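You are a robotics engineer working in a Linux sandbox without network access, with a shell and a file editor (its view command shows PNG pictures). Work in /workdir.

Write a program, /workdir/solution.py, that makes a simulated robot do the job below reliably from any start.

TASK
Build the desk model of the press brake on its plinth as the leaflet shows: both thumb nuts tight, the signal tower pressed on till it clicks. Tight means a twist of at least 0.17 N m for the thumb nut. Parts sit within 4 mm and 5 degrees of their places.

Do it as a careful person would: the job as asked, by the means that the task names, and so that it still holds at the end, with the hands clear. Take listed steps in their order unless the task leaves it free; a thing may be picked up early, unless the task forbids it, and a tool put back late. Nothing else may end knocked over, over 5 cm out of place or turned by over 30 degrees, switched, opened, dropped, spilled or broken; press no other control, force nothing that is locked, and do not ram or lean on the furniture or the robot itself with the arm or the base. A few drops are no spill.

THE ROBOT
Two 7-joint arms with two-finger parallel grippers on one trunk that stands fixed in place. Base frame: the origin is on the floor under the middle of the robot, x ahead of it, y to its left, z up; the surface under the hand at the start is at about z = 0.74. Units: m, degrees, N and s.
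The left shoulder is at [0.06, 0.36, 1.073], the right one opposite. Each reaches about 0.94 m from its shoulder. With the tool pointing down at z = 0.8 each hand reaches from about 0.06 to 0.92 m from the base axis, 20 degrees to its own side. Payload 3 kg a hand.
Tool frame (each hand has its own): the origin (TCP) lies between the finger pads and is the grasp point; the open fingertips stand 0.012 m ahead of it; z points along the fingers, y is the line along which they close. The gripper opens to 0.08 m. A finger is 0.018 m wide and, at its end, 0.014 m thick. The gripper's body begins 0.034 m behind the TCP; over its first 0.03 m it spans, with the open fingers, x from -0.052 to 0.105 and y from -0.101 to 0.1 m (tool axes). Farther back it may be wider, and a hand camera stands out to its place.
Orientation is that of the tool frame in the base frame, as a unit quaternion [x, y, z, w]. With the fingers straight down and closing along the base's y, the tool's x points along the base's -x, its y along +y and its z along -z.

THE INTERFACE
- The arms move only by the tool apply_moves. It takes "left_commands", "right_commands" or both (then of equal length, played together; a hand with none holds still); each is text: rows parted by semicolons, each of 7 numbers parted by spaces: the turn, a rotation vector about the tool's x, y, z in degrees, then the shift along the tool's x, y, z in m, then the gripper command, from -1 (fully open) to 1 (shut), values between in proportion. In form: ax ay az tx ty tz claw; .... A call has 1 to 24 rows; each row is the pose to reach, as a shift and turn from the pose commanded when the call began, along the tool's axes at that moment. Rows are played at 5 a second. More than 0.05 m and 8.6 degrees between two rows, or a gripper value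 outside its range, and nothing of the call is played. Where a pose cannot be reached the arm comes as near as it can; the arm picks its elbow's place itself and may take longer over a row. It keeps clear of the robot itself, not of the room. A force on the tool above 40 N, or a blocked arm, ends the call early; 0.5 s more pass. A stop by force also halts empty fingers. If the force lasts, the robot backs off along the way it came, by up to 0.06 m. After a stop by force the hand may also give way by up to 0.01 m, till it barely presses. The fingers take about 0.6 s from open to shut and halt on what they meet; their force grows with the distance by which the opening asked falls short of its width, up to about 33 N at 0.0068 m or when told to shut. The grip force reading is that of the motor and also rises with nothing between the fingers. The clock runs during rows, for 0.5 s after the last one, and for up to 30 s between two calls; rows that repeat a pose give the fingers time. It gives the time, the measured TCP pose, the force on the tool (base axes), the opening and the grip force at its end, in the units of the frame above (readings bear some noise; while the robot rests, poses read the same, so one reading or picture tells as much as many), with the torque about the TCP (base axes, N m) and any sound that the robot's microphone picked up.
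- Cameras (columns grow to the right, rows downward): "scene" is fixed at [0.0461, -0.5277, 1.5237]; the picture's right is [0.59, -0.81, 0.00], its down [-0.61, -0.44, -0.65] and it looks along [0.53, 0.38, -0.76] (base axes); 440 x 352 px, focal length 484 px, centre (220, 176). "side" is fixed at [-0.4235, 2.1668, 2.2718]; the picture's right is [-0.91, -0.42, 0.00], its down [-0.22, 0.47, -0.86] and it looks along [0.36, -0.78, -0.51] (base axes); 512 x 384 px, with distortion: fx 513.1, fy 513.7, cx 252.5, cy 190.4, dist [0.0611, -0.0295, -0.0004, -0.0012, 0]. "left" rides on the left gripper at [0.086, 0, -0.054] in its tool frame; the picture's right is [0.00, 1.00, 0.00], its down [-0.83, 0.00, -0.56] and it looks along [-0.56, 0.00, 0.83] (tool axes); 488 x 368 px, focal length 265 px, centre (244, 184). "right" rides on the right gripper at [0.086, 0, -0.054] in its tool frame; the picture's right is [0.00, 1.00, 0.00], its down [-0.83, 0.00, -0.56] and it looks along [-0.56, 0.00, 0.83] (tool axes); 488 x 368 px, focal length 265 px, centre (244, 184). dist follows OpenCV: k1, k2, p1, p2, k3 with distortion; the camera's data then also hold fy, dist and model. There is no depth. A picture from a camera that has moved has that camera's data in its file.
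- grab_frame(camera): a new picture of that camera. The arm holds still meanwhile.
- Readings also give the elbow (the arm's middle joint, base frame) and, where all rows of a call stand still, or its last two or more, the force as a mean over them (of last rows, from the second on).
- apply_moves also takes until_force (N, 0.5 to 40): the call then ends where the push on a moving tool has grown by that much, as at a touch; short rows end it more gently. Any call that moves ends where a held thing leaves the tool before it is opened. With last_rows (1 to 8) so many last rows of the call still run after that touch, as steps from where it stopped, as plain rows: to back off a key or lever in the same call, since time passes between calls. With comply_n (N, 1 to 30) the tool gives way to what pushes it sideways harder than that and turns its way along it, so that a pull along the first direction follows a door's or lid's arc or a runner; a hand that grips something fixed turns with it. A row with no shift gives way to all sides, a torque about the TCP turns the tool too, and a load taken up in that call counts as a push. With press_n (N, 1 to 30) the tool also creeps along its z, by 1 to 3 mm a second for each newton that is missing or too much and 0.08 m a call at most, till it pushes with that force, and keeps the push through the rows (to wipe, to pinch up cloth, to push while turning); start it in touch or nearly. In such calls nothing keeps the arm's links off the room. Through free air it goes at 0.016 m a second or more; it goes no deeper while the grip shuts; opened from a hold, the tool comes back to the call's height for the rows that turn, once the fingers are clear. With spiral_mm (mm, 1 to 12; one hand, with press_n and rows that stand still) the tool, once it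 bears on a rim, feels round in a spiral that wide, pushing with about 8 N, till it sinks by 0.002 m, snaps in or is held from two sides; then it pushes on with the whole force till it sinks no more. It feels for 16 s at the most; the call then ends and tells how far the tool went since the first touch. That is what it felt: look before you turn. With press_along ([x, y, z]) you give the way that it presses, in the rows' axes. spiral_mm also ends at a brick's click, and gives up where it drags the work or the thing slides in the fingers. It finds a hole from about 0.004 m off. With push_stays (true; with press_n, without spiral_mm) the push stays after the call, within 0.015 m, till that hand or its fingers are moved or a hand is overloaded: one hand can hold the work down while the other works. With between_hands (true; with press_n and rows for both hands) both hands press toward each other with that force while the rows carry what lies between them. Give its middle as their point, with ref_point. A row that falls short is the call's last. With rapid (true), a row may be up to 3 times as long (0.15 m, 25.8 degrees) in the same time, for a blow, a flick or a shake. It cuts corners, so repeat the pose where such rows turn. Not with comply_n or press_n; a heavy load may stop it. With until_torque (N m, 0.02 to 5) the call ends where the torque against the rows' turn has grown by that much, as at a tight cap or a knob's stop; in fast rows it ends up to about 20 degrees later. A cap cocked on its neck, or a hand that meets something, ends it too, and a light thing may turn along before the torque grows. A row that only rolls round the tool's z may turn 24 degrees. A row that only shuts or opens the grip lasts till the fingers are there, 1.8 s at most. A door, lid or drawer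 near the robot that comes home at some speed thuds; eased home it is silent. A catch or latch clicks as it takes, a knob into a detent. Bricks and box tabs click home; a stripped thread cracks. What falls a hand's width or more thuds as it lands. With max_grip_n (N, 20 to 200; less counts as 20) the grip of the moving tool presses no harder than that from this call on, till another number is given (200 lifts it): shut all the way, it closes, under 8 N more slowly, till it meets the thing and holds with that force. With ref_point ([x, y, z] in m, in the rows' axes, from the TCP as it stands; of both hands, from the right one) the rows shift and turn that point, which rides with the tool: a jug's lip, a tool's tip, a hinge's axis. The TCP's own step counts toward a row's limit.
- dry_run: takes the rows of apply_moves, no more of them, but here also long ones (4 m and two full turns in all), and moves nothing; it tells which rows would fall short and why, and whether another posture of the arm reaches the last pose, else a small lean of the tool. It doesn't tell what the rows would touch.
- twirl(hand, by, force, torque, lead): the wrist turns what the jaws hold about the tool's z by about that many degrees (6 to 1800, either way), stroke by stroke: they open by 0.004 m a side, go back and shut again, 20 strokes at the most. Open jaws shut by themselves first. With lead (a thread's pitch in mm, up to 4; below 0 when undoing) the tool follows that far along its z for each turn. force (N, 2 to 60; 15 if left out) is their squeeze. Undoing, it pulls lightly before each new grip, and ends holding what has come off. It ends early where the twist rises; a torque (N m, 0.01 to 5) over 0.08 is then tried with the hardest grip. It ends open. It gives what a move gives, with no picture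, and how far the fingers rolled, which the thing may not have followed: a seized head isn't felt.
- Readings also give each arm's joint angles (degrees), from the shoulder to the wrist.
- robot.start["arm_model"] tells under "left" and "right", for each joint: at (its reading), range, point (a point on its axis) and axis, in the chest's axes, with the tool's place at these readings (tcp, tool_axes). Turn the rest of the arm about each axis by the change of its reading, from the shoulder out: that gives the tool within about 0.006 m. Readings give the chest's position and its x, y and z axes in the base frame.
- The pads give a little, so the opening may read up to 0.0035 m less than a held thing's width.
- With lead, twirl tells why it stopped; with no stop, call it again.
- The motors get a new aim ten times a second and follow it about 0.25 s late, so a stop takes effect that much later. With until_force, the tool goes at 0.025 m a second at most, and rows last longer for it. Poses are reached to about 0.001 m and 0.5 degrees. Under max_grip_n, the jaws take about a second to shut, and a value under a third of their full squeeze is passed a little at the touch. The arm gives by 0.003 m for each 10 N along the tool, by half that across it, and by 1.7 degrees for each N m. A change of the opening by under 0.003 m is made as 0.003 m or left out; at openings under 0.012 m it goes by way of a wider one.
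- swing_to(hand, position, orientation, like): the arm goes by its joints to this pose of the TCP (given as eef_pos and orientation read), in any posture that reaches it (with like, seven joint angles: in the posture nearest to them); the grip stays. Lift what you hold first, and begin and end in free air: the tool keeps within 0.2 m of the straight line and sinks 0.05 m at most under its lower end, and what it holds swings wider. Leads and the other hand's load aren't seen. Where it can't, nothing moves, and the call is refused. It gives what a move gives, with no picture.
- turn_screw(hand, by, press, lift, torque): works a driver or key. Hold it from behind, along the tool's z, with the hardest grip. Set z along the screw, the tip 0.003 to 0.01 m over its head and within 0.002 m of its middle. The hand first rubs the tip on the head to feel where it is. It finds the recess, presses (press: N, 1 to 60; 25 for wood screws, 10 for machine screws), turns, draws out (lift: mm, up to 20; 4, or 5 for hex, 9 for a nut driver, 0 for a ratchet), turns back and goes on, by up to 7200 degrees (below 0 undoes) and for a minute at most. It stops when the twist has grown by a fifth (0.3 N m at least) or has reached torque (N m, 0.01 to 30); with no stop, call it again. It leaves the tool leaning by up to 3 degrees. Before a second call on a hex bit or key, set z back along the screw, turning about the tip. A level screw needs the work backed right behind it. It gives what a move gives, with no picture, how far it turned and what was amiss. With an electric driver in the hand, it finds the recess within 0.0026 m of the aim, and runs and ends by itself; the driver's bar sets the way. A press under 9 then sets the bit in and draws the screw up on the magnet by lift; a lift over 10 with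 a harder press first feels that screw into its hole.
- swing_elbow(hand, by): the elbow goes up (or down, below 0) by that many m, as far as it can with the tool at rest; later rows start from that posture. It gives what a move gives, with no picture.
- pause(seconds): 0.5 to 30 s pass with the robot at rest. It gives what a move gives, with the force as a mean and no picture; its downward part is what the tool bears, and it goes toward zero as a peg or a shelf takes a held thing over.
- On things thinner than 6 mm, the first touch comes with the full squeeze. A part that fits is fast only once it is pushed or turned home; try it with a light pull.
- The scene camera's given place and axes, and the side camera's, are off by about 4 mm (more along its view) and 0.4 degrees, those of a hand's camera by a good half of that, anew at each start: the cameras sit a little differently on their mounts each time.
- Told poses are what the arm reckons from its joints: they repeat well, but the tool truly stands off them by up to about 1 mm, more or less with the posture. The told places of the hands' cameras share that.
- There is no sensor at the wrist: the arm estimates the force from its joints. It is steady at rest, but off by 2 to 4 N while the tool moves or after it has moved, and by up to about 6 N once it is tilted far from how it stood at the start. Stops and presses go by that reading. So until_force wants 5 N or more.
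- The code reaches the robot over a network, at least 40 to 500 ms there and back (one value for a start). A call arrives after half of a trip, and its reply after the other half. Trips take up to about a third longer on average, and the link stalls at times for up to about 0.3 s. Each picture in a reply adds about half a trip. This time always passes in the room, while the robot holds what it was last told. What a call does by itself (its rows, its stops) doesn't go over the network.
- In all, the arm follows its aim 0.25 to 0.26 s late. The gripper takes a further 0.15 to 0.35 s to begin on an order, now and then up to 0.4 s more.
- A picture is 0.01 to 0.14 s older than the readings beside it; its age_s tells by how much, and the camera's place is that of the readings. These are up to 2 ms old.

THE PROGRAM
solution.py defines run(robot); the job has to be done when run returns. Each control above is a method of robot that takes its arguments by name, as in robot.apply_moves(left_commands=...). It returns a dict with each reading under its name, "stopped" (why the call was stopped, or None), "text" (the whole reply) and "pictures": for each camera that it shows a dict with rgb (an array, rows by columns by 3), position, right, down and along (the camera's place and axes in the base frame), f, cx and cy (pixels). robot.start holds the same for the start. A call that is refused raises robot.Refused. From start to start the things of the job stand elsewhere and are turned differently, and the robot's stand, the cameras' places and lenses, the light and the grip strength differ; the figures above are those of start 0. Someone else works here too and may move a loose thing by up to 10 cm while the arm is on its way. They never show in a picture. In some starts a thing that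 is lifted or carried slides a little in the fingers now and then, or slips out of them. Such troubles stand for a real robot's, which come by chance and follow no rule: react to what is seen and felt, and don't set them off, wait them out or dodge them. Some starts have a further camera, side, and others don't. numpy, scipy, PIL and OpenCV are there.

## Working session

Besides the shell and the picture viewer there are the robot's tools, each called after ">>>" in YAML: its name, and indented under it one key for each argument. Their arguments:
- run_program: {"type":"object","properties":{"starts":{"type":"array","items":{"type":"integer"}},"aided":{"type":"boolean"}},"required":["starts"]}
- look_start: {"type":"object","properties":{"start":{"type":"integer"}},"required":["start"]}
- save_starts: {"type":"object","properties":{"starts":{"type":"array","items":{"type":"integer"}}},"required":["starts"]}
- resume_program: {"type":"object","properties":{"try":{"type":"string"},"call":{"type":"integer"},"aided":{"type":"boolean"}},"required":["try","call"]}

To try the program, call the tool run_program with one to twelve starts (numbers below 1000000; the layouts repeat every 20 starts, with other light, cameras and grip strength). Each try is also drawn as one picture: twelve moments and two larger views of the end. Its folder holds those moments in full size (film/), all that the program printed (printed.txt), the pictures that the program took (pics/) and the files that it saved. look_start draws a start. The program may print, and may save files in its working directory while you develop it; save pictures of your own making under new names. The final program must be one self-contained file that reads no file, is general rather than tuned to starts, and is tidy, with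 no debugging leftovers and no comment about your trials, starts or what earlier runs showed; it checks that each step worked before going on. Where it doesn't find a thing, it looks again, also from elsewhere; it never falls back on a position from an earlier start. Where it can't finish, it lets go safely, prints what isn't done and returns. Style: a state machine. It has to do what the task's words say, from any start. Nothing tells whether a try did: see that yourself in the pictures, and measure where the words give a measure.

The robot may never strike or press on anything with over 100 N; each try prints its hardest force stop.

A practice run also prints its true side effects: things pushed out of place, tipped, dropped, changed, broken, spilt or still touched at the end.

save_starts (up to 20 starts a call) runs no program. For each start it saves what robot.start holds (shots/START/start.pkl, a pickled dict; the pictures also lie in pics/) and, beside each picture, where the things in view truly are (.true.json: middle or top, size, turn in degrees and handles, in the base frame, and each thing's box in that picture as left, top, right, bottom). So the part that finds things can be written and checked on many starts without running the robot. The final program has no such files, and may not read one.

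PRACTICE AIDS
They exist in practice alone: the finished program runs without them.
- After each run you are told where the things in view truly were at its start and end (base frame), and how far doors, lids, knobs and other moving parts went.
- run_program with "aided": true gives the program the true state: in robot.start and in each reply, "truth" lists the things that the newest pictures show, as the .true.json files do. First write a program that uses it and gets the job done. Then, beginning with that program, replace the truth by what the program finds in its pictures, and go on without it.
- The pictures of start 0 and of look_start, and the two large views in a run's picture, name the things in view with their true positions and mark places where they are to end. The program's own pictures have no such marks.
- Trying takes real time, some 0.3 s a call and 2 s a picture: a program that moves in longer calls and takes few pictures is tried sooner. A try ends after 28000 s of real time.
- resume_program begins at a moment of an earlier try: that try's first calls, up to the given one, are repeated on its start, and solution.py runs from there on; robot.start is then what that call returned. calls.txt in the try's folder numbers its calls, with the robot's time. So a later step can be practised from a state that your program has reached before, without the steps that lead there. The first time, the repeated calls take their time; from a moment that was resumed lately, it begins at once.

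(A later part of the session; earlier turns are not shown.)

```bash
cd /workdir && cat src/a_geom.py src/b_models.py
```

```text
"""Builds the desk model of the press brake, step by step as its leaflet shows."""

import itertools
from collections import Counter
from dataclasses import dataclass, replace
from enum import Enum, auto
from operator import attrgetter, itemgetter

import cv2
import numpy as np
from numpy.linalg import inv as inverse
from scipy.optimize import least_squares
from scipy.spatial import cKDTree
from scipy.spatial.transform import Rotation

MM = 0.001
UP = np.array([0.0, 0.0, 1.0])
BOX_LATTICE = np.array([point for point in itertools.product(range(-3, 4), repeat=3) if 3 in np.abs(point)]) / 3


# ---------------------------------------------------------------- poses (4 x 4 matrices)

def pose(position=(0, 0, 0), rotation=None):
    result = np.eye(4)
    result[:3, 3] = position
    if rotation is not None:
        result[:3, :3] = rotation
    return result


def shift(x=0.0, y=0.0, z=0.0):
    return pose((x, y, z))


def raised(frame, height):
    return shift(z=height) @ frame


def turn(axis, degrees):
    c, s = np.cos(np.radians(degrees)), np.sin(np.radians(degrees))
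    i, j = {"x": (1, 2), "y": (2, 0), "z": (0, 1)}[axis]
    result = np.eye(4)
    result[i, i], result[i, j], result[j, i], result[j, j] = c, -s, s, c
    return result


def apply(frame, points):
    return np.asarray(points) @ frame[:3, :3].T + frame[:3, 3]


def nudge(vector):
    """The pose for a shift (m) and a rotation vector (rad), or a stack of poses for rows of them."""
    result = np.tile(np.eye(4), (*vector.shape[:-1], 1, 1))
    result[..., :3, 3], result[..., :3, :3] = vector[..., :3], Rotation.from_rotvec(vector[..., 3:6]).as_matrix()
    return result


def offset(frame):
    """The shift and the rotation vector of a pose."""
    return np.r_[frame[:3, 3], Rotation.from_matrix(frame[:3, :3]).as_rotvec()]


def gap(first, second):
    """Distance (m) and angle (degrees) between two poses."""
    change = offset(inverse(first) @ second)
    return np.linalg.norm(change[:3]), np.degrees(np.linalg.norm(change[3:]))


def heading(frame):
    return np.degrees(np.arctan2(frame[1, 0] - frame[0, 1], frame[0, 0] + frame[1, 1]))


def lean(frame):
    return np.degrees(np.arccos(np.clip(frame[2, 2], -1, 1)))


def wrap(degrees, period=360.0):
    return (degrees + period / 2) % period - period / 2


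def unit(vectors):
    return vectors / np.maximum(np.linalg.norm(vectors, axis=-1, keepdims=True), 1e-12)


# ---------------------------------------------------------------- shapes

class Prism:
    """Outlines (mm; inner ones are holes) drawn out along one axis from low to high."""

    def __init__(self, axis, low, high, *outlines, colour=None):
        self.order = {"x": [1, 2, 0], "y": [0, 2, 1], "z": [0, 1, 2]}[axis]
        self.low, self.high, self.colour = low * MM, high * MM, colour
        self.loops = [np.array(outline, float) * MM for outline in outlines]
        self.starts = np.vstack(self.loops)
        self.sides = np.vstack([np.roll(loop, -1, 0) - loop for loop in self.loops])
        self.before = np.vstack([loop - np.roll(loop, 1, 0) for loop in self.loops])
        self.corners = np.vstack([self.lift(self.starts, self.low), self.lift(self.starts, self.high)])

    def lift(self, flat, height):
        points = np.empty((len(flat), 3))
        points[:, self.order[:2]] = flat
        points[:, self.order[2]] = height
        return points

    def encloses(self, flat):
        rel = flat[:, None] - self.starts
        spans = (rel[..., 1] < 0) != (rel[..., 1] < self.sides[:, 1])
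        left = (rel[..., 0] * self.sides[:, 1] - rel[..., 1] * self.sides[:, 0]) * self.sides[:, 1] < 0
        return (spans & left).sum(1) % 2 == 1

    def meets(self, starts, ends):
        """The share of its length at which each line first enters the prism; infinite if it doesn't."""
        rays = np.where(np.abs(ends - starts) < 1e-9, 1e-9, ends - starts)
        near, far = (self.corners.min(0) - starts) / rays, (self.corners.max(0) - starts) / rays
        enter = np.maximum(np.minimum(near, far).max(1), 0.002) + 2e-5
        length = np.minimum(np.maximum(near, far).min(1), 1.0) - 2e-5 - enter
        shares, close = np.full(len(rays), np.inf), length > 6e-5
        if close.any():
            first = (starts + rays * enter[:, None])[close][:, self.order[:2]]
            run = (rays * length[:, None])[close][:, self.order[:2]][:, None]
            rel = self.starts - first[:, None]
            cross = run[..., 0] * self.sides[:, 1] - run[..., 1] * self.sides[:, 0] + 1e-18
            on_ray = (rel[..., 0] * self.sides[:, 1] - rel[..., 1] * self.sides[:, 0]) / cross
            on_side = (rel[..., 0] * run[..., 1] - rel[..., 1] * run[..., 0]) / cross
            crossing = np.where((on_ray > 0) & (on_ray < 1) & (on_side >= 0) & (on_side <= 1), on_ray, np.inf).min(1)
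            shares[close] = enter[close] + length[close] * np.where(self.encloses(first), 0, crossing)
        return shares

    def rim(self, spacing):
        """Middles and spans of short pieces of the outlines."""
        counts = np.maximum(1, np.round(np.linalg.norm(self.sides, axis=1) / spacing)).astype(int)
        side = np.repeat(np.arange(len(counts)), counts)
        number = np.arange(len(side)) - np.repeat(np.cumsum(counts) - counts, counts)
        spans = self.sides[side] / counts[side, None]
        return self.starts[side] + spans * (number[:, None] + 0.5), spans

    def layers(self, spacing):
        """Middles and thickness of thin slices along the axis."""
        count = max(1, round((self.high - self.low) / spacing))
        thickness = (self.high - self.low) / count
        return self.low + (np.arange(count) + 0.5) * thickness, thickness

    def edges(self, eye, spacing):
        """Middles and spans of pieces of the creases and of the outline as the eye sees it."""
        flat, spans = self.rim(spacing)
        sight = eye[self.order[:2]] - self.starts
        facing = [s[:, 0] * sight[:, 1] - s[:, 1] * sight[:, 0] for s in (self.sides, self.before)]
        sharp = (unit(self.sides) * unit(self.before)).sum(1) < 0.8
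        uprights = self.starts[sharp | (facing[0] * facing[1] < 0)]
        heights, thickness = self.layers(spacing)
        points = [self.lift(flat, self.low), self.lift(flat, self.high)] + [self.lift(uprights, h) for h in heights]
        spans = [self.lift(spans, 0)] * 2 + [self.lift(uprights * 0, thickness)] * len(heights)
        return np.vstack(points), np.vstack(spans)

    def faces(self, spacing):
        """Middles of patches of the surface, and their normals, as long as the patches are large."""
        flat, spans = self.rim(spacing)
        heights, thickness = self.layers(spacing)
        least, size = self.starts.min(0), np.ptp(self.starts, axis=0)
        counts = np.maximum(1, np.round(size / spacing)).astype(int)
        grid = least + (np.indices(counts).reshape(2, -1).T + 0.5) * size / counts
        grid = grid[self.encloses(grid)]
        points = [self.lift(grid, self.low), self.lift(grid, self.high)] + [self.lift(flat, h) for h in heights]
        normals = [self.lift(grid * 0, np.prod(size / counts))] * 2
        normals += [self.lift(spans[:, ::-1] * [thickness, -thickness], 0)] * len(heights)
        return np.vstack(points), np.vstack(normals)


def rectangle(x0, x1, y0, y1):
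    return [(x0, y0), (x1, y0), (x1, y1), (x0, y1)]


def circle(radius, x=0.0, y=0.0):
    angles = np.arange(24) * np.pi / 12
    return np.c_[x + 1.005 * radius * np.cos(angles), y + 1.005 * radius * np.sin(angles)]


def mirrored(half):
    return half + [(-x, y) for x, y in reversed(half)]


def block(x0, x1, y0, y1, z0, z1, colour=None):
    return Prism("z", z0, z1, rectangle(x0, x1, y0, y1), colour=colour)
# ---------------------------------------------------------------- the kit (sizes in mm)

TABLE_Z = 0.74
MODEL_HEIGHT = 0.19
HAND = [(-21, 21, -102, 102, -70, -35), (-32, 32, -104, 104, -125, -70), (-54, -20, -19, 19, -82, -41),
        (66, 106, -22, 22, -80, -34), (20, 80, -8, 8, -95, -55), (-62, 62, -62, 62, -260, -105)]


class Kind:
    """One sort of thing. Its z is up when it is in place, and the fingers close along its y.

    symmetry: the turn about z after which it looks the same (0: any turn)
    grips: x and z of each grasp point, the width between the fingers there and their turn, if any; the best first
    travel: how far above its place it may first touch the model
    proud: how far above its place it stands till it is screwed or pressed home
    bypass: where, from its place, it comes down to get past a neighbour
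    """

    def __init__(self, name, prisms, symmetry=360, grips=(), travel=15, proud=0, bypass=None):
        self.name, self.prisms, self.symmetry, self.turns = name, prisms, symmetry, symmetry > 0
        self.grips, self.travel, self.proud = grips, travel * MM, proud * MM
        self.bypass = np.array(bypass or (0, 0, travel)) * MM
        self.corners = np.vstack([prism.corners for prism in prisms])
        self.middle = (self.corners.min(0) + self.corners.max(0)) / 2
        self.size = np.linalg.norm(np.ptp(self.corners, axis=0))
        spacing = max(6 * MM, self.size / 40)
        self.cloud = np.vstack([self.corners] + [prism.edges(np.ones(3), spacing)[0] for prism in prisms]
                               + [prism.faces(2 * spacing)[0] for prism in prisms])
        faces = [prism.faces(max(2 * MM, self.size / 40)) for prism in prisms]
        self.patches, self.normals = map(np.vstack, zip(*faces))
        self.colours = [prism.colour for prism, (points, _) in zip(prisms, faces) for _ in points]

    def alike(self, frame):
        """The poses in which it looks the same as in this one."""
        return [frame @ turn("z", degrees) for degrees in range(0, 360, self.symmetry or 15)]

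    def on_table(self, frame):
        return raised(frame, -self.elevation(frame))

    def elevation(self, frame):
        return apply(frame, self.corners)[:, 2].min() - TABLE_Z


def plate(outline, colour):
    return Prism("y", -1.5, 1.5, outline, colour=colour)


def drum(radius, low, high, colour, bore=0.0, x=0.0):
    return Prism("z", low, high, *[circle(r, x) for r in (radius, bore) if r], colour=colour)


def tab(half):
    return [(half - 2, -15), (half, -12), (half, 0)]


def notch(depth):
    return [(57, 0), (60, 6), (60, depth), (64, depth), (64, 6), (67, 0), (74, 0)]


def slot(x, y, half_x=2.2, half_y=2.2):
    return rectangle(x - half_x, x + half_x, y - half_y, y + half_y)


PLINTH = Kind("plinth", [Prism(
    "z", -18, 0, rectangle(-106, 106, -60, 60), slot(16, -32, half_x=40.7), slot(16, 10, half_x=20.7),
    slot(-46, 16, half_y=30.7), slot(78, 16, half_y=30.7), circle(5.6, -90, -40), circle(5.6, -90, 36),
    colour="light")])
PLATE_RACK = Kind("rack of plates", [block(-86, 86, -80, 117, -18, -1, "light")])
FRAME_RACK = Kind("rack of frames", [block(-120, 60, -62, 62, -18, -1, "light")])
BOARDS = (PLINTH, PLATE_RACK, FRAME_RACK)
LEAFLET = Kind("leaflet", [Prism("x", -210, 210, [(0, 0), (148, 257), (175, 0)], colour="light")])

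GAUGE = Kind("back gauge", [
    plate(mirrored(tab(19.7) + [(25.9, 0), (25.9, 30.3), (43.9, 30.3), (43.9, 48)]), "grey"),
    block(-36, -28, -14.4, -1.5, 42.8, 47.4, "yellow"), block(28, 36, -14.4, -1.5, 42.8, 47.4, "yellow")],
    grips=[(0, 36, 3), (0, 44, 3), (14, 44, 3), (-14, 44, 3)])
BED = Kind("bed", [
    plate(mirrored(tab(39.7) + [(69.9, 0), (69.9, 44), (52.2, 44), (50.3, 41), (50.3, 36)]), "grey")],
    symmetry=180, grips=[(0, 27, 3), (0, 33, 3), (35, 32, 3), (-35, 32, 3), (61, 39, 3), (-61, 39, 3)])
DIE = Kind("die", [
    Prism("x", -50, 50, mirrored([(1.85, 8), (1.85, 1.5), (2.85, 0), (7, 0), (7, 16), (3.5, 16), (0.01, 12)]),
          colour="grey")], symmetry=180, grips=[(0, 14.5, 14), (25, 14.5, 14), (-25, 14.5, 14)], travel=16)
FRAME = Kind("side frame", [
    plate([(-22, -15), (34, -15), (36, -12), (36, 0), (46, 0), (46, 120), (37.2, 120), (36, 117), (36, 104),
           (32, 104), (32, 117), (30.8, 120), (-38.8, 120), (-40, 117), (-40, 98), (-44, 98), (-44, 117),
           (-45.2, 120), (-52, 120), (-52, 80), (4, 80), (10, 74), (10, 36), (4, 30), (-39, 30), (-39, 0),
           (-24, 0), (-24, -12)], "teal"),
    drum(2.9, 120, 130, "grey")], grips=[(17, 107, 3), (17, 114, 3), (-17, 107, 3), (-22, 114, 3)], bypass=(3, 0, 44))
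TIE_BAR = Kind("tie bar", [plate(mirrored(notch(22) + [(74, 37.3)]), "grey")],
               symmetry=180, grips=[(0, 31, 3), (35, 33, 3), (-35, 33, 3)], travel=38)
RAM = Kind("ram", [
    plate(mirrored(notch(28) + [(74, 49.8), (53, 49.8), (51.5, 45), (30.5, 45), (29, 49.8)]), "red"),
    plate(rectangle(-46, 46, -14, 0), "grey")],
    symmetry=180, grips=[(0, 38, 3), (0, 45, 3), (35, 41, 3), (-35, 41, 3)], travel=50)
HOUSING = Kind("drive housing", [
    block(-14.7, 14.7, -10.1, 3.5, 0.4, 40.5, "teal"), block(-13, 13, -10.4, -10.1, 2, 38.5, "cream"),
    Prism("x", -10, 10, [(3.5, 35.5), (7.5, 35.5), (7.5, 23.7), (10.4, 23.7), (10.4, 38.2), (3.5, 38.2)],
          colour="teal")], grips=[(0, 35, 20.7), (0, 35, 29.4, 90)], travel=18, bypass=(0, -2, 43))
COVER = Kind("top cover", [
    Prism("z", 0, 3, rectangle(-74, 74, -24, 24), circle(3.6, -62), circle(3.6, 62), colour="dark"),
    block(-23.5, 23.5, -16.9, 16.9, 3, 19.5, "dark"), drum(2.8, 19.5, 29, "grey")],
    symmetry=180, grips=[(0, 18, 34), (0, 18, 47, 90)], travel=10)
NUT = Kind("thumb nut", [drum(7, 0, 6, "yellow"), drum(11.8, 6, 13.5, "yellow", bore=3.1)],
           symmetry=0, grips=[(0, 15, 24)], travel=7, proud=6)
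TOWER = Kind("signal tower", [
    drum(6.8, 0, 9.5, "dark"), drum(6.8, 9.5, 16.6, "green"), drum(6.8, 16.6, 24, "yellow"), drum(6.8, 24, 31, "red")],
    symmetry=0, grips=[(0, 22, 14), (0, 29, 14)], travel=10, proud=3)
POST = Kind("fence post", [drum(5, -15, 0, "red"), drum(6.8, 0, 77.6, "red"), drum(3, 77.6, 91, "red")],
            symmetry=0, grips=[(0, 92, 6)])
PANEL = Kind("fence panel", [
    Prism("y", -1.5, 1.5, rectangle(-30, 30, 0, 76), rectangle(-26, 26, 4, 36.5), rectangle(-26, 26, 39.5, 72),
          colour="dark"),
    drum(8, 67.3, 76, "dark", bore=3.5, x=-38), drum(8, 67.3, 76, "dark", bore=3.5, x=38)],
    symmetry=180, grips=[(21, 80, 3), (-21, 80, 3), (41, 81.5, 16, -7), (-41, 81.5, 16, -7)], travel=81)

# The turns from upright in which a dropped part can come to rest.
FALLS = {
    GAUGE: [("x", 78), ("x", -90)], BED: [("x", 90)], TIE_BAR: [("x", 90)], RAM: [("x", 90)], PANEL: [("x", 85)],
    FRAME: [("x", 89), ("x", -89)], DIE: [("x", 90), ("x", 180)], COVER: [("x", 113), ("x", 146)],
    HOUSING: [("x", 90), ("x", -82), ("y", 90), ("y", -90), ("x", 180)],
    NUT: [("y", 51), ("y", 90), ("y", 180)], TOWER: [("y", 90), ("y", 180)], POST: [("y", 90)]}

# Where one hand can hold a fallen part and leave its top to the other: closing axis, middle and width.
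PINCHES = {
    GAUGE: [("x", 0, 0, 12, 51.8), ("x", 0, 0, 4, 51.8), ("z", 14, 0, 16.5, 63), ("z", -14, 0, 16.5, 63)],
    BED: [("z", 10, 0, 10.5, 51), ("z", 30, 0, 10.5, 51)], RAM: [("z", 20, 0, 17.9, 63.8), ("z", 41, 0, 15.5, 59)],
    TIE_BAR: [("z", 20, 0, 18.6, 37.3), ("z", 45, 0, 18.6, 37.3)], PANEL: [("x", 0, 0, 45, 60)],
    FRAME: [("x", 28, 0, 55, 36)], DIE: [("y", 30, 0, 8, 14), ("z", 30, 0, 8, 16), ("z", 42, 0, 8, 16)],
    COVER: [("y", 0, 0, 1.5, 48), ("x", 0, 0, 14, 47)], HOUSING: [("x", 0, -3.3, 9, 29.4), ("y", 0, -3.4, 9, 13.9)],
    NUT: [("y", 0, 0, 3, 24)], TOWER: [("y", 0, 0, 4, 14)], POST: [("y", 0, 0, z, 14) for z in (38, 60, 12)]}

# Low grips by which a plate in the plinth serves as its handle.
HANDLES = {BED: [(0, 16, 3), (30, 16, 3), (-30, 16, 3), (55, 17, 3), (-55, 17, 3)], GAUGE: [(0, 20, 3), (0, 28, 3)]}


class Thing:
    """A thing and where it is believed to be (None: not known).

    seat: its place in the plinth's frame; bearers: the things that it is set on
    rack, berth: the rack that it comes in and its place there
    """

    def __init__(self, kind, seat=None, bearers=(), rack=None, berth=None):
        self.kind, self.seat, self.bearers, self.rack, self.berth = kind, seat, list(bearers), rack, berth
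        self.pose = None
        self.fitted = self.fastened = False

    @property
    def middle(self):
        return apply(self.pose, self.kind.middle)

    @property
    def cloud(self):
        return apply(self.pose, self.kind.cloud)


def place(x, y, z, degrees=0):
    return shift(x * MM, y * MM, z * MM) @ turn("z", degrees)


def make_kit():
    """The plinth, the two racks, the leaflet, and the parts of each of the leaflet's steps."""
    plinth, plates, frames = Thing(PLINTH, seat=np.eye(4)), Thing(PLATE_RACK), Thing(FRAME_RACK)
    gauge = Thing(GAUGE, place(16, 10, 0), [plinth], plates, place(0, -50, 0))
    bed = Thing(BED, place(16, -32, 0), [plinth], plates, place(0, 0, 0))
    die = Thing(DIE, place(16, -32, 28), [bed])
    sides = [Thing(FRAME, place(x, 10, 0, 90), [plinth], frames, place(berth, -6, 0, 90))
             for x, berth in ((-46, -96), (78, -46))]
    ram = Thing(RAM, place(16, -32, 70), sides, plates, place(0, 100, -1))
    tie_bar = Thing(TIE_BAR, place(16, 44, 82), sides, plates, place(0, 50, -15))
    housings = [Thing(HOUSING, place(x, -37.6, 78.8), [ram]) for x in (-25, 57)]
    cover = Thing(COVER, place(16, 10, 120), sides)
    nuts = [Thing(NUT, place(x, 10, 123), [cover] + sides) for x in (-46, 78)]
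    tower = Thing(TOWER, place(16, 10, 139.5), [cover])
    posts = [Thing(POST, place(-90, y, 0), [plinth], frames, place(42, berth, 0))
             for y, berth in ((36, -32), (-40, 32))]
    panel = Thing(PANEL, place(-90, -2, 10.3, 90), posts, frames, place(0, 0, -15, 90))
    steps = [[gauge, bed], [die], sides, [ram, tie_bar], housings, [cover], nuts, [*posts, tower], [panel]]
    return plinth, [plates, frames], Thing(LEAFLET), steps
```

```bash
cd /workdir && cat src/f_plan.py
```

```text
# ---------------------------------------------------------------- planning

PITCHES = (0, 8, -8, 16, -16, 27, -27, 40, -40)
SKEWS = [(0, 0), (0, 8), (0, -8), (20, 0), (-20, 0), (0, 15), (0, -15), *itertools.product((20, -20), (15, -15))]
CLOSING = {"x": turn("z", 90), "y": np.eye(4), "z": turn("x", 90)}
MEETING = (0.58, 0.0, 1.06)
HIGHEST_WAY = 1.13
FINGER_ROOM = 16 * MM
SAFE_ROOM = 20 * MM
SLIDE = 25 * MM
HOVER = 45 * MM


class Purpose(Enum):
    FIT = auto()
    SET_ASIDE = auto()
    TOW = auto()
    HAND_OVER = auto()


@dataclass
class Plan:
    """One arm takes a part at start and brings it to goal, where in a hand-over the sequel begins.

    reach, grip: the tool's pose in the part's frame before and after the fingers shut; a loose part turns to suit them
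    """
    cost: float
    part: Thing
    arm: Arm
    start: np.ndarray
    reach: np.ndarray
    grip: np.ndarray
    width: float
    purpose: Purpose = None
    goal: np.ndarray = None
    sequel: "Plan" = None


def cheapest(plans):
    return min((plan for plan in plans if plan and plan.cost < np.inf), key=attrgetter("cost"), default=None)


def near(points, frame):
    return points[np.linalg.norm(points[:, :2] - frame[:2, 3], axis=1) < 0.25]


def clears_palm(kind, grip):
    return apply(inverse(grip), kind.corners)[:, 2].min() > -0.03


def grips(kind, purpose):
    """The cost, the tool's pose in the part's frame and the width of each way to hold it from above, cheapest first."""
    places = HANDLES[kind] if purpose is Purpose.TOW else kind.grips
    pitches = (0,) if purpose is Purpose.FIT and kind is NUT else PITCHES
    flips = (0, 180) if kind.symmetry == 360 or purpose is Purpose.TOW else (0,)
    options = []
    for (rank, (x, z, width, *yaw)), pitch, flip in itertools.product(enumerate(places), pitches, flips):
        grip = tool(np.multiply((x, 0, z + min(abs(pitch) / 8, 3)), MM), sum(yaw) + flip, pitch)
        if clears_palm(kind, grip):
            options.append((0.4 * rank + abs(pitch) / 15, grip, width * MM))
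    return sorted(options, key=itemgetter(0))


def room_round(frame, boxes, points):
    """The least distance, up to 3 cm, of the points from the boxes (each a middle and half sizes, in the frame)."""
    room, local = 0.03, apply(inverse(frame), points)
    for middle, half_size in boxes:
        level = local[np.abs(local[:, 2] - middle[2]) < half_size[2] + room]
        room = np.linalg.norm(np.maximum(np.abs(level - middle) - half_size, 0), axis=1).min(initial=room)
    return room


class Planner:
    """Chooses arms, grips and ways that are in reach and clear of everything on the bench."""

    def __init__(self, bench, arms):
        self.bench, self.arms = bench, arms
        self.handy = set()

    def clearance(self, arm, target, opening, points):
        """The room round the arm. A wall may stand at the table's right edge; a drawn-back elbow swings out to it."""
        middles, halves = arm.bulk(target, opening)
        _, rightmost, lowest = (apply(target, middles) - halves @ np.abs(target[:3, :3]).T)[6:].min(0)
        x, y, _ = arm.joints(target)[0]
        rightmost = min(rightmost, y - 0.115 - 0.35 * max(0, arm.shoulder[0] + 0.08 - x))
        return min(room_round(target, zip(middles, halves), points),
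                   lowest - TABLE_Z, rightmost - self.bench.table[0][1] - 0.01)

    def route(self, arm, goal, load=None):
        """The way up, across and down to the goal, as low as is safe, and its risk, which is 0 for a safe one."""
        points = np.vstack([self.bench.obstacles(load), arm.other.cloud])
        opening, least, way = max(arm.read("opening"), arm.asked_opening), np.inf, None

        def risk(target):
            room = self.clearance(arm, target, opening, points)
            if load:
                box = load.kind.middle, np.ptp(load.kind.corners, axis=0) / 2 + SLIDE * UP
                room = min(room, room_round(target @ inverse(arm.pose) @ load.pose, [box], points))
            return max(0, 1 - room / SAFE_ROOM) ** 2 + 20 * max(0, arm.strain(target) - 1.02)

        heights = np.arange(min(max(arm.aim[2, 3], goal[2, 3]), 1.0), HIGHEST_WAY, 0.025)
        for inward, height in itertools.product((0, 0.07, 0.14, 0.21), heights):
            tops = [arm.highest(end, height) for end in (arm.aim, goal)]
            if inward:
                hub = np.array([0.55, 0.2 * arm.sign])
                tops[1:1] = [arm.highest(shift(*np.clip(hub - top[:2, 3], -inward, inward)) @ top, height) for top in tops]
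            total = sum(risk(step) for a, b in zip(tops, tops[1:]) for step in [a, *arm.path(a, b, 0.03, 15)])
            if total < least:
                least, way = total, tops + [goal]
            if least == 0:
                break
        return way, least

    def is_free(self, arm, target, points):
        return all(arm.strain(step) < 0.95 and self.clearance(arm, step, FULL_OPENING, points) > SAFE_ROOM
                   for step in (target, raised(target, 0.08)))

    def vantage(self, arm, point, yaw, distance=0.17, pitch=0):
        """A pose from which the arm's camera sees the point, as near to the one asked for as can be."""
        points = self.bench.obstacles()
        changes = itertools.product((1, 1.2, 1.45, 1.75, 2.1), range(-180, 180, 15), (0, 12, -12, 25, -25, 45))
        for farther, turned, tipped in sorted(changes, key=lambda c: 3 * c[0] + abs(c[1]) / 30 + abs(c[2]) / 20):
            target = looking(point, distance * farther, yaw + turned, pitch + tipped)
            if self.is_free(arm, target, points):
                return target
        return arm.rest

    def witness(self, plan):
        """The pose from which the idle hand's camera best sees the part, both in the fingers and at its goal."""
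        arm, kind = plan.arm.other, plan.part.kind
        places = (plan.part.pose, plan.goal)
        drop = places[0][2, 3] - places[1][2, 3]
        points = np.vstack([self.bench.obstacles(), plan.arm.cloud, plan.arm.cloud - drop * UP])
        solids = [(plan.arm.pose, hand(plan.width))] + [(thing.pose, thing.kind.prisms) for thing in self.bench.model]
        point = np.mean([apply(place, kind.middle) for place in places], 0)

        def merit(target):
            eye, total = (target @ LENS)[:3, 3], 0.0
            for weight, place in zip((2, 1), places):
                patches, normals = apply(place, kind.patches[::5]), kind.normals[::5] @ place[:3, :3].T
                total += weight * np.log(apparent_areas(patches, normals, eye) @ in_sight(patches, eye, solids) + 1e-5)
            return total + 2 * abs(unit(eye - point) @ plan.arm.pose[:3, 1])

        targets = []
        for yaw, pitch in itertools.product(range(-180, 180, 15), (0, 15, 30)):
            outward = (looking(point, distance, yaw, pitch) for distance in (0.2, 0.24, 0.28, 0.33, 0.39))
            targets += itertools.islice((target for target in outward if self.is_free(arm, target, points)), 1)
        targets.sort(key=merit, reverse=True)
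        return next((target for target in targets if self.route(arm, target)[1] == 0), arm.rest)

    def effort(self, arm, target, opening, points):
        """The cost of working at a pose and of coming straight down to it; infinite where that can't be done."""
        if target[1, 3] * arm.sign < -0.2 or target[2, 2] > -0.45 or abs(target[2, 1]) > 0.3:
            return np.inf
        strain = max(arm.strain(target), arm.strain(raised(target, 0.1)))
        if strain > 1:
            return np.inf
        room = min(self.clearance(arm, raised(target, height), opening, points) for height in (0, 0.025))
        if room < 1.5 * MM:
            return np.inf
        return 3 * max(0, strain - 0.7) + (max(0, 0.01 - room) / 0.004) ** 2 + abs(arm.twist(target)) / 360

    def take(self, arm, part, starts, grip, width, points, skews):
        """The first half of a plan: the easiest way for the arm to get the grip on the part, or None."""
        kind, opening = part.kind, width + FINGER_ROOM
        tips = list(itertools.product((-0.01, 0.01), np.multiply((-1, 1), opening / 2 + 0.014), [FINGERTIP]))
        floor = min(TABLE_Z + kind.elevation(starts[0]) + 2 * MM, apply(starts[0], kind.middle)[2] - 2 * MM)

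        def option(start, yaw, roll):
            target = start @ grip @ turn("z", yaw) @ turn("x", roll)
            lift = max(0, floor - apply(target, tips)[:, 2].min())
            target = raised(target, lift)
            cost = self.effort(arm, target, opening, points) + lift / 0.004 + (abs(yaw) + abs(roll)) / 3
            return Plan(cost, part, arm, start, inverse(start) @ target, grip, width)

        return next(filter(None, (cheapest(option(start, *skew) for start in starts) for skew in skews)), None)

    def leave(self, plan, purpose, goals, points):
        """The plan with its second half: the easiest of the goals; or None."""
        return cheapest(replace(plan, purpose=purpose, goal=goal,
                                cost=plan.cost + self.effort(plan.arm, goal @ plan.grip, plan.width + RELEASE_ROOM, points))
                        for goal in goals)

    def carry(self, purpose, part, start, goals, points):
        """The best plan to bring a part from start to one of the goals, or None."""
        kind, at_start, at_goal = part.kind, near(points, start), near(points, goals[0])
        starts = [start] if purpose is Purpose.TOW else kind.alike(start)
        skews = SKEWS if purpose is Purpose.SET_ASIDE else SKEWS[:1]
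        best = None
        for (cost, grip, width), arm in itertools.product(grips(kind, purpose), self.arms):
            if best and cost >= best.cost:
                break
            if plan := self.take(arm, part, starts, grip, width, at_start, skews):
                plan.cost += cost
                best = cheapest([best, self.leave(plan, purpose, goals, at_goal)])
        if lean(start) > 25:
            return cheapest([best] + [self.relay(arm, purpose, part, goals, at_start, at_goal) for arm in self.arms])
        return best

    def relay(self, arm, purpose, part, goals, at_start, at_goal):
        """The best plan in which the arm picks up a fallen part and the other one takes it on to a goal, or None."""
        kind, firsts, best = part.kind, [], None
        for (axis, *middle, width), flip, pitch in itertools.product(PINCHES[kind], (0, 180), range(0, 360, 15)):
            grip = pose(np.multiply(middle, MM)) @ CLOSING[axis] @ turn("z", flip) @ turn("y", pitch)
            starts = [start for start in kind.alike(part.pose) if (start @ grip)[2, 2] < -0.75]
            plan = starts and self.take(arm, part, starts, grip, width * MM, at_start, SKEWS)
            if plan and clears_palm(kind, plan.reach):
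                firsts.append(replace(plan, cost=plan.cost + lean(plan.start @ grip @ DOWN) / 15,
                                      grip=pose(plan.reach[:3, 3], grip[:3, :3]), purpose=Purpose.HAND_OVER))
        seconds = (self.leave(Plan(cost, part, arm.other, None, grip, grip, width), purpose, goals, at_goal)
                   for cost, grip, width in grips(kind, purpose) if firsts)
        for first, second in itertools.product(sorted(firsts, key=attrgetter("cost")), filter(None, seconds)):
            for turned in (turn("z", degrees) for degrees in range(0, 360, kind.symmetry or 90)):
                if not best or first.cost + second.cost < best.cost:
                    grip = turned @ second.grip
                    best = cheapest([best, self.meet(first, replace(second, reach=grip, grip=grip, goal=second.goal @ turned.T))])
        return best

    def meet(self, first, second):
        """The two plans joined by a hand-over, the tools in a V and their cameras low; None if the hands would touch."""
        (x1, _, z1), (x2, _, z2) = first.grip[:3, :3].T, second.grip[:3, :3].T
        if z1 @ z2 > 0.3:
            return None
        facing = Rotation.align_vectors([(0, second.arm.sign, 0), -UP], [z1 - z2, z1 + z2 + 0.3 * x1 + 0.2 * x2], (9, 1))
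        meeting = pose(MEETING, facing[0].as_matrix()) @ pose(-first.part.kind.middle)
        cost = first.cost + second.cost
        for plan, other, wider in ((first, second, RELEASE_ROOM), (second, first, FINGER_ROOM)):
            target, points = meeting @ plan.grip, other.arm.hull(meeting @ other.grip, other.width)
            room = min(self.clearance(plan.arm, backed(target, back), plan.width + extra, points)
                       for back, extra in ((0, 0), (0, wider), (0.02, wider)))
            if room < 1.5 * MM or plan.arm.strain(target) > 0.5 or abs(plan.arm.twist(target) * plan.arm.sign + 70) > 115:
                return None
            cost += (max(0, 0.01 - room) / 0.004) ** 2 + abs(target[2, 1])
        return replace(first, cost=cost, goal=meeting, sequel=replace(second, start=meeting))

    def fit(self, part, start, seat, points):
        return self.carry(Purpose.FIT, part, start, part.kind.alike(self.bench.plinth.pose @ seat), points)

    def free_spots(self, kind, points):
        """Spots on the table with room for a part, the handiest first."""
        spots = np.array(list(itertools.product(np.arange(self.bench.table[0][0] + 0.02 + kind.size / 2, 0.76, 0.02),
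                                                np.arange(-0.3, 0.31, 0.02))))
        room = cKDTree(points[:, :2]).query(spots)[0] - kind.size / 2
        spots, room = spots[room > 0.02], room[room > 0.02]
        one_sided = [max(arm.strain(tool((x, y, TABLE_Z))) for arm in self.arms) > 0.95 or abs(y) > 0.19 for x, y in spots]
        return spots[np.argsort(0.05 * np.abs(spots[:, 1]) + 0.1 * np.array(one_sided) - np.minimum(room, 0.07))]

    def refuge(self, plan):
        """Where a held part can be left: where it came from or, if that was the other hand, on the table."""
        kind = plan.part.kind
        if kind.elevation(plan.start) < MODEL_HEIGHT:
            return plan.start
        spot = next(iter(self.free_spots(kind, self.bench.obstacles(plan.part))), (0.55, 0.45))
        return kind.on_table(pose((*spot, 0), plan.goal[:3, :3]))

    def set_aside(self, part, keep_free=None):
        """A plan to stand a loose part on a free spot: off the points to keep free, else one it can be fitted from."""
        bench, kind = self.bench, part.kind
        points, outlook = bench.obstacles(part), bench.outlook(part)
        for spot in self.free_spots(kind, np.vstack([points, outlook if keep_free is None else keep_free]))[:24:3]:
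            goals = [kind.on_table(shift(*spot) @ turn("z", yaw)) for yaw in range(0, 360, 30)]
            plan = self.carry(Purpose.SET_ASIDE, part, part.pose, goals, points)
            if plan and (keep_free is not None or self.fit(part, plan.goal, part.seat, outlook)):
                return plan
        return None

    def overreach(self, plinth_pose):
        """The greatest strain that a part still to be fitted would ask of its arm with the plinth there."""
        strains = [0]
        for part in self.bench.parts:
            if not part.fitted:
                arms = [arm for arm, rack in zip(self.arms, self.bench.racks) if part.rack in (rack, None)]
                targets = [tool(apply(plinth_pose @ part.seat, (x * MM, 0, z * MM))) for x, z, *_ in part.kind.grips]
                strains.append(min(max(arm.strain(target), arm.strain(raised(target, 0.1)))
                                   for arm in arms for target in targets))
        return max(strains)

    def tow(self):
        """A plan to slide the plinth into reach by a plate that stands in it, or first to clear its way."""
        bench, plinth = self.bench, self.bench.plinth
        others = [thing for thing in bench.things if thing.pose is not None and thing not in bench.model]
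        options = []
        for way in itertools.product(np.arange(-0.2, 0.001, 0.01), np.arange(-0.1, 0.101, 0.01), [0]):
            if self.overreach(pose(way) @ plinth.pose) < 0.9 and (plinth.cloud[:, 0] + way[0]).min() > bench.table[0][0]:
                stages = [inverse(pose(np.multiply(way, part)) @ plinth.pose) for part in (0.33, 0.67, 1)]
                hit = [thing for thing in others if any(
                    (np.abs(apply(stage, thing.cloud)[:, :2]) < PLINTH.corners.max(0)[:2] + 0.012).all(1).any()
                    for stage in stages)]
                if all(thing in bench.parts and not thing.rack for thing in hit):
                    options.append((np.linalg.norm(way) + 0.06 * len(hit), way, hit))
        if not options:
            return None
        _, way, hit = min(options, key=lambda option: option[0])
        handle = bench.model[-1]
        plan = self.carry(Purpose.TOW, handle, handle.pose, [pose(way) @ handle.pose], bench.obstacles(*bench.model, *hit))
        if plan and hit:
            return self.set_aside(hit[0], np.vstack([plinth.cloud + np.multiply(way, part) for part in (0.5, 1)]))
        return plan

    def prepare(self):
        """A plan to move a loose part that would be out of the hands' reach when its turn comes."""
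        for part in self.bench.parts:
            if part.berth is None and part.pose is not None and not part.fitted and part not in self.handy:
                if self.fit(part, part.pose, part.seat, self.bench.outlook(part)):
                    self.handy.add(part)
                elif plan := self.set_aside(part):
                    return plan
        return None

    def next_plan(self, parts):
        """What to do next toward fitting the given parts, which belong to one step."""
        bench = self.bench
        if len(bench.model) == 3 and self.overreach(bench.plinth.pose) > 0.96 and (plan := self.tow()):
            return plan
        if len(bench.model) > 2 and (plan := self.prepare()):
            return plan
        for part in parts:
            twins = [twin for twin in parts if twin.kind is part.kind]
            if plan := cheapest(self.fit(twin, twin.pose, part.seat, bench.obstacles(twin)) for twin in twins):
                part.seat = plan.part.seat
                plan.part.seat = inverse(bench.plinth.pose) @ (plan.sequel or plan).goal
                return plan
        return self.tow() if len(bench.model) == 2 else None
```

```bash
cd /workdir && cat src/g_job.py
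```

```text
# ---------------------------------------------------------------- the job

SURVEY_SPOTS = [(0.52, 0.33, -25), (0.76, 0.33, -12), (0.76, 0.11, 0), (0.52, 0.08, -25)]
ORBIT = [(65, 0), (-20, 20), (-20, -25), (-100, 0), (-165, -15)]
ROUND = [(50, 0), (-30, 0), (-50, -25), (-130, 0)]
SIDE_STEPS = [(0, 0), (0, 0), (1.2, 0), (-1.2, 0), (0, 1), (0, -1), (2.5, 0), (-2.5, 0)]
SURVEY_YAWS = (0, -35, 30)
TRIES_PER_PART = 10
SEARCHES_PER_THING = 14
THREAD_PITCH = 1 * MM
TIGHT_TORQUES = (0.3, 0.2)
PRESS_FORCE = 28


class State(Enum):
    SURVEY = auto()
    CHOOSE = auto()
    SEARCH = auto()
    APPROACH = auto()
    GRASP = auto()
    TOW = auto()
    CARRY = auto()
    HAND_OVER = auto()
    AIM = auto()
    FOLLOW = auto()
    SET_DOWN = auto()
    INSERT = auto()
    START_THREAD = auto()
    TIGHTEN = auto()
    PRESS = auto()
    RELEASE = auto()
    INSPECT = auto()
    FINISH = auto()
    DONE = auto()


FASTENING = {NUT: State.TIGHTEN, TOWER: State.PRESS}


class Job:
    """The state machine. Each state is the method of its name, which returns the next state."""

    def __init__(self, robot):
        self.robot = robot
        self.arms = [Arm(robot, "left"), Arm(robot, "right")]
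        self.arms[1].other, self.arms[0].other = self.arms
        self.bench = Bench()
        self.planner = Planner(self.bench, self.arms)
        self.plan = None
        self.sought = None
        self.in_hand = None
        self.misses = 0
        self.tries = Counter()

    def run(self, state=State.SURVEY):
        while state is not State.DONE:
            try:
                state = getattr(self, state.name.lower())()
            except self.robot.Refused as refusal:
                print(f"The robot refused a move: {refusal}")
                state = State.DONE if state is State.FINISH else State.FINISH
        undone = [part.kind.name for part in self.bench.parts if not part.fitted]
        print("Not done: " + ", ".join(undone) if undone else "The model is built.")

    def may_try(self, what, limit=TRIES_PER_PART):
        self.tries[what] += 1
        return self.tries[what] <= limit

    # ------------------------------------------------------------ moves that several states share

    def retire(self, arm):
        if not arm.at_rest:
            arm.sweep(*self.planner.route(arm, arm.rest)[0])

    def travel(self, arm, goal, load=None):
        self.retire(arm.other)
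        return arm.sweep(*self.planner.route(arm, goal, load)[0], step=0.04 if load is None else 0.03)

    def look_at(self, arm, point, yaw, **wishes):
        arm.asked_opening = FULL_OPENING
        self.travel(arm, self.planner.vantage(arm, point, yaw, **wishes))
        return arm.look()

    def look_round(self, arm, thing, turned=0):
        distance = 0.15 + thing.kind.size / 2
        return [self.look_at(arm, thing.middle, (yaw + turned) * arm.sign, distance=distance, pitch=pitch)
                for yaw, pitch in ROUND]

    def overview(self, yaw):
        """Pictures of the whole table, from high above everything on it."""
        views = []
        for arm in self.arms:
            arm.asked_opening = FULL_OPENING
            arm.sweep(raised(arm.aim, max(0, 1.05 - arm.aim[2, 3])), arm.rest)
        for arm in self.arms:
            for x, y, pitch in SURVEY_SPOTS:
                arm.sweep(looking((x, y * arm.sign, TABLE_Z), 0.39, yaw * arm.sign, pitch))
                views.append(arm.look())
            arm.sweep(arm.rest)
        return views

    def follow_hand(self):
        self.plan.part.pose = self.plan.arm.pose @ self.in_hand

    def call_witness(self):
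        arm = self.plan.arm.other
        arm.asked_opening = FULL_OPENING
        arm.sweep(*self.planner.route(arm, self.planner.witness(self.plan))[0])

    def back_off(self):
        arm = self.plan.arm
        above = raised(arm.aim, HOVER)
        if not arm.go(above, step=0.01):
            arm.go(above, step=0.01)

    def take_hold(self, plan):
        """Goes in and shuts the fingers on the part. Tells whether they hold it."""
        arm, part = plan.arm, plan.part
        target = part.pose @ plan.reach
        if not arm.go(target, step=0.005, until_force=10) and gap(arm.pose, target)[0] > 2.5 * MM:
            return False
        arm.set_opening(0)
        missed = (inverse(arm.pose) @ part.pose @ plan.grip)[:3, 3]
        if arm.holds(plan.width):
            self.in_hand = pose(missed * (1, 0, 1)) @ inverse(plan.grip)
        return arm.holds(plan.width)

    def let_go(self):
        self.plan.arm.loosen(self.plan.width)
        self.in_hand = None
        self.back_off()

    def lost(self):
        """Takes the hands away from a part that they missed or dropped, to look for it below."""
        plan, part = self.plan, self.plan.part
        if self.in_hand is not None:
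            self.follow_hand()
            below = (end for end in (plan.start, plan.goal)
                     if np.linalg.norm((end - part.pose)[:2, 3]) < 0.03 and part.kind.elevation(end) < MODEL_HEIGHT)
            part.pose = next(below, part.kind.on_table(part.pose))
        self.let_go()
        self.retire(plan.arm.other)
        self.sought = self.bench.plinth if part.fitted else part
        return State.SEARCH

    # ------------------------------------------------------------ the states

    def survey(self):
        """Finds everything on the table and calibrates the cameras on the plinth."""
        bench = self.bench
        if not self.may_try(State.SURVEY, len(SURVEY_YAWS)):
            return State.FINISH
        views = self.overview(SURVEY_YAWS[self.tries[State.SURVEY] - 1])
        bench.table = Chart(views, []).table()
        large = [bench.plinth, *bench.racks, bench.leaflet]
        if not all([bench.search(thing, views, bench.standing) for thing in large]):
            return State.SURVEY
        close = [self.look_at(arm, bench.plinth.middle, yaw * arm.sign, distance=0.23, pitch=pitch)
                 for arm in self.arms for yaw, pitch in ORBIT]
        if not calibrate(self.arms, bench.plinth, views + close, bench.things):
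            return State.SURVEY
        for rack in bench.racks:
            align(bench.group(rack), views, bench.things, slack(6, 6, yaw=2))
        for part in bench.parts:
            if part.pose is None:
                bench.search(part, views, bench.standing)
        return State.CHOOSE

    def choose(self):
        """Plans the next move of the leaflet's first unfinished step."""
        step = next((step for step in self.bench.steps if not all(part.fitted for part in step)), [])
        parts = [part for part in step if not part.fitted]
        if not parts:
            return State.FINISH
        self.sought = next((part for part in parts if part.pose is None), None)
        if self.sought:
            return State.SEARCH
        self.plan = self.planner.next_plan(parts)
        return State.APPROACH if self.plan and self.may_try(self.plan.part) else State.FINISH

    def search(self):
        """Looks closely round the spot where a thing is believed to be; without such a spot, all over the table."""
        thing, bench = self.sought, self.bench
        self.planner.handy.clear()
        if not self.may_try((thing, State.SEARCH), SEARCHES_PER_THING):
            return State.FINISH
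        sightings = bench.astray if thing in bench.parts else bench.standing
        yaw = SURVEY_YAWS[self.tries[thing, State.SEARCH] % len(SURVEY_YAWS) - 1]
        if thing.pose is None:
            bench.search(thing, self.overview(yaw), sightings)
            return State.SEARCH
        spot = thing.middle
        arm = min(self.arms, key=lambda arm: arm.strain(tool(spot)) - arm.sign * spot[1])
        found = bench.search(thing, self.look_round(arm, thing, yaw), sightings, GOOD_MATCH)
        return State.CHOOSE if found and np.linalg.norm(thing.middle - spot) < 0.04 else State.SEARCH

    def approach(self):
        """Goes over the part and makes sure that it is still there."""
        plan, bench = self.plan, self.bench
        arm, part = plan.arm, plan.part
        arm.asked_opening = min(plan.width + FINGER_ROOM, FULL_OPENING)
        if not self.travel(arm, raised(plan.start @ plan.reach, HOVER)):
            return State.CHOOSE
        views = [arm.look()]
        self.sought = bench.plinth if part.fitted else part.rack or part
        if not bench.recognise(self.sought, views):
            return State.SEARCH
        part.pose = min(part.kind.alike(part.pose), key=lambda frame: gap(frame, plan.start)[1])
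        if self.sought is not part:
            align([part], views, bench.things, slack(0.6, 0.6, roll=1.5, pitch=1 * (part.kind is POST)))
        distance, angle = gap(plan.start, part.pose)
        return State.GRASP if distance < 6 * MM and angle < 6 else State.CHOOSE

    def grasp(self):
        """Takes the part and, unless it serves as a handle, lifts it clear."""
        plan, arm = self.plan, self.plan.arm
        plan.part.rack = None
        if not self.take_hold(plan):
            return self.lost()
        if plan.purpose is Purpose.TOW:
            return State.TOW
        arm.go(raised(arm.aim, HOVER), step=0.006)
        return State.CARRY if arm.holds(plan.width) else self.lost()

    def tow(self):
        """Slides the plinth by the plate in the fingers."""
        plan, bench = self.plan, self.bench
        before = plan.arm.pose
        plan.arm.go(raised(plan.goal @ inverse(plan.start) @ plan.arm.aim, -0.5 * MM), step=0.004, hold=2)
        bench.put(bench.plinth, shift(*(plan.arm.pose - before)[:2, 3]) @ bench.plinth.pose)
        plan.goal = plan.part.pose
        return State.RELEASE

    def carry(self):
        """Brings the part to the other hand, or over its goal with the idle hand's camera beside it."""
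        plan = self.plan
        self.follow_hand()
        passing = plan.purpose is Purpose.HAND_OVER
        over = plan.goal if passing else raised(plan.goal @ pose(plan.part.kind.bypass), SLIDE)
        self.travel(plan.arm, over @ inverse(self.in_hand), plan.part)
        self.follow_hand()
        if not plan.arm.holds(plan.width):
            return self.lost()
        if passing:
            return State.HAND_OVER
        self.call_witness()
        self.misses, plan.arm.sounds = 0, ""
        return State.AIM

    def hand_over(self):
        """The other hand takes the part by its top, and the first one lets go."""
        plan, bench, sequel = self.plan, self.bench, self.plan.sequel
        giver, taker, part = plan.arm, sequel.arm, plan.part
        taker.asked_opening = sequel.width + FINGER_ROOM
        if taker.at_rest:
            taker.sweep(backed(part.pose @ sequel.grip, 3 * HOVER))
        taker.go(backed(part.pose @ sequel.grip, HOVER), step=0.015, hold=2)
        giver.go(hold=1)
        if not giver.holds(plan.width):
            taker.go(backed(taker.aim, 2 * HOVER))
            return self.lost()
        views = [giver.look(), taker.look()]
        self.follow_hand()
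        bench.check_hold(part, views, giver.pose, swivel=12)
        align([part], views[1:], bench.things, slack(1.5, 3, 1.5), taker.pose)
        if not self.take_hold(sequel):
            taker.loosen(sequel.width)
            taker.go(backed(taker.aim, 3 * HOVER), step=0.01)
            return State.HAND_OVER if self.may_try(part) else State.FINISH
        giver.loosen(plan.width)
        giver.go(backed(giver.aim, 3 * HOVER), step=0.01)
        self.plan = sequel
        return State.CARRY

    def aim(self):
        """Finds the held part and its goal in the pictures of both hands."""
        plan, bench = self.plan, self.bench
        views = [plan.arm.look(), plan.arm.other.look()]
        self.follow_hand()
        if plan.purpose is Purpose.FIT:
            if not bench.locate_model(*views):
                return State.FOLLOW
            plan.goal = bench.locate_seat(plan.part, views)
        bench.check_hold(plan.part, views, plan.arm.pose, 20 if plan.part.kind is PANEL else 0.5 * plan.part.kind.turns)
        self.in_hand = inverse(plan.arm.pose) @ plan.part.pose
        return State.INSERT if plan.purpose is Purpose.FIT else State.SET_DOWN

    def follow(self):
        """Looks for the model, which has been moved, with the idle hand, while the other one keeps what it holds."""
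        plan, bench = self.plan, self.bench
        load = None if self.in_hand is None else plan.part
        self.travel(plan.arm, plan.arm.rest, load)
        plan.part.pose = None
        views = self.look_round(plan.arm.other, bench.plinth)
        if not bench.search(bench.plinth, views, bench.standing, GOOD_MATCH) or not self.may_try(plan.part):
            return State.FINISH
        plan.goal = bench.plinth.pose @ plan.part.seat
        if not load:
            self.travel(plan.arm, raised(plan.goal @ plan.grip, HOVER))
            return State.INSPECT
        if plan.arm.strain(plan.goal @ plan.grip) > 1:
            plan.goal, plan.purpose = self.planner.refuge(plan), Purpose.SET_ASIDE
        return State.CARRY

    def set_down(self):
        """Stands the part on the table."""
        plan = self.plan
        goal = plan.goal @ inverse(self.in_hand)
        plan.arm.go(raised(goal, 0.014), step=0.01)
        plan.arm.go(raised(goal, -1 * MM), step=0.0015, until_force=6)
        if not plan.arm.holds(plan.width):
            return self.lost()
        plan.part.pose = plan.goal
        self.let_go()
        self.retire(plan.arm.other)
        return State.CHOOSE

    def insert(self):
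        """Lowers the part into its place; where it lands on an edge, the next try goes a little to one side."""
        plan = self.plan
        arm, kind = plan.arm, plan.part.kind
        goal = plan.goal @ inverse(self.in_hand)
        goal = shift(*apply(turn("z", arm.twist(goal)), (*SIDE_STEPS[self.misses], 0)) * MM) @ goal
        beside = pose(plan.goal[:3, :2] @ kind.bypass[:2]) @ goal
        arm.go(raised(beside, kind.bypass[2] + 0.012), raised(beside, kind.travel + 0.008), step=0.006)
        if arm.holds(plan.width):
            arm.go(raised(goal, kind.travel + 0.004), step=0.002, hold=1)
        if arm.holds(plan.width):
            arm.go(raised(goal, -1.5 * MM), step=0.0015, until_force=7)
        if not arm.holds(plan.width):
            return self.lost()
        self.misses += 1
        if arm.pose[2, 3] - goal[2, 3] > kind.proud + 3 * MM and self.misses < len(SIDE_STEPS):
            arm.go(raised(goal, kind.travel + 0.014), step=0.005, hold=2)
            return State.AIM
        return State.START_THREAD if kind is NUT else FASTENING.get(kind, State.RELEASE)

    def start_thread(self):
        """Turns the nut on the end of its stud, first back and then on, so that it takes the thread."""
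        plan, arm = self.plan, self.plan.arm
        self.retire(arm.other)
        axis = pose(plan.goal[:3, 3])
        for end, sink in enumerate((0, 1.2 * MM)):
            degrees = 0.9 * arm.roll_room()[end]
            shares = np.linspace(0, 1, int(abs(degrees) / 7) + 2)[1:]
            arm.go(*[raised(axis @ turn("z", -share * degrees) @ inverse(axis) @ arm.aim, -share * sink)
                     for share in shares])
        return State.TIGHTEN

    def tighten(self):
        """Runs the nut down with a light grip, which slips at the end, then turns it tight with a firm one."""
        plan, arm = self.plan, self.plan.arm
        centre, loose = (plan.goal @ plan.grip)[:3, 3], plan.width + 7 * MM

        def new_grip(opening, position):
            arm.set_opening(loose)
            arm.roll(arm.roll_room()[0], position)
            arm.set_opening(opening)

        def resists(torque):
            arm.roll(45, centre, rate=2, until_torque=torque)
            return "torque" in str(arm.reply["stopped"])

        arm.set_opening(loose)
        arm.go(tool(centre, arm.twist(arm.aim)), step=0.004, until_force=10)
        for strokes in (8, 2, 4):
            for _ in range(strokes):
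                new_grip(plan.width - 2.5 * MM, centre + THREAD_PITCH * UP)
                arm.roll(arm.roll_room()[1], centre)
            for torque in TIGHT_TORQUES:
                new_grip(0, centre)
                if all(resists(torque) for _ in range(2)):
                    plan.part.fastened = True
                    return State.RELEASE
        return State.RELEASE

    def press(self):
        """Presses on the top of the tower with the shut fingertips and listens for its click."""
        plan, arm = self.plan, self.plan.arm
        if self.in_hand is not None:
            self.let_go()
        top = tool(apply(plan.goal, (0, 0, TOWER.corners[:, 2].max() + FINGERTIP)), arm.twist(arm.aim))
        arm.set_opening(0)
        arm.go(raised(top, 0.012), step=0.006, hold=1)
        arm.go(raised(top, -3 * MM), step=0.0015, until_force=6)
        arm.go(hold=12, press_n=PRESS_FORCE)
        plan.part.fastened = "snap" in arm.sounds or "click" in arm.sounds
        self.back_off()
        arm.set_opening(FULL_OPENING / 2)
        return State.INSPECT

    def release(self):
        """Lets go of the part in its place."""
        self.let_go()
        return State.INSPECT

    def inspect(self):
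        """Checks with both cameras that the part sits in its place."""
        arm, part, bench = self.plan.arm, self.plan.part, self.bench
        part.pose = self.plan.goal
        if arm.other.at_rest:
            self.call_witness()
        views = [arm.look(), arm.other.look()]
        self.retire(arm.other)
        if not bench.locate_model(*views):
            return State.FOLLOW
        self.sought, part.fitted = part, False
        if not bench.find_at_seat(part, views):
            return State.SEARCH
        part.fitted = bench.is_seated(part) and (part.fastened or part.kind not in FASTENING)
        centred = np.linalg.norm((part.pose - self.plan.goal)[:2, 3]) < 3 * MM
        if not part.fitted and centred and part.kind in FASTENING:
            return FASTENING[part.kind] if self.may_try((part, "fastening"), 2) else State.FINISH
        return State.CHOOSE

    def finish(self):
        """Puts back what a hand still holds and takes the hands clear."""
        if self.in_hand is not None:
            self.plan.goal = self.planner.refuge(self.plan)
            self.follow_hand()
            self.travel(self.plan.arm, raised(self.plan.goal @ inverse(self.in_hand), HOVER), self.plan.part)
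            self.set_down()
        for arm in self.arms:
            self.retire(arm)
        return State.DONE


def run(robot):
    Job(robot).run()
```

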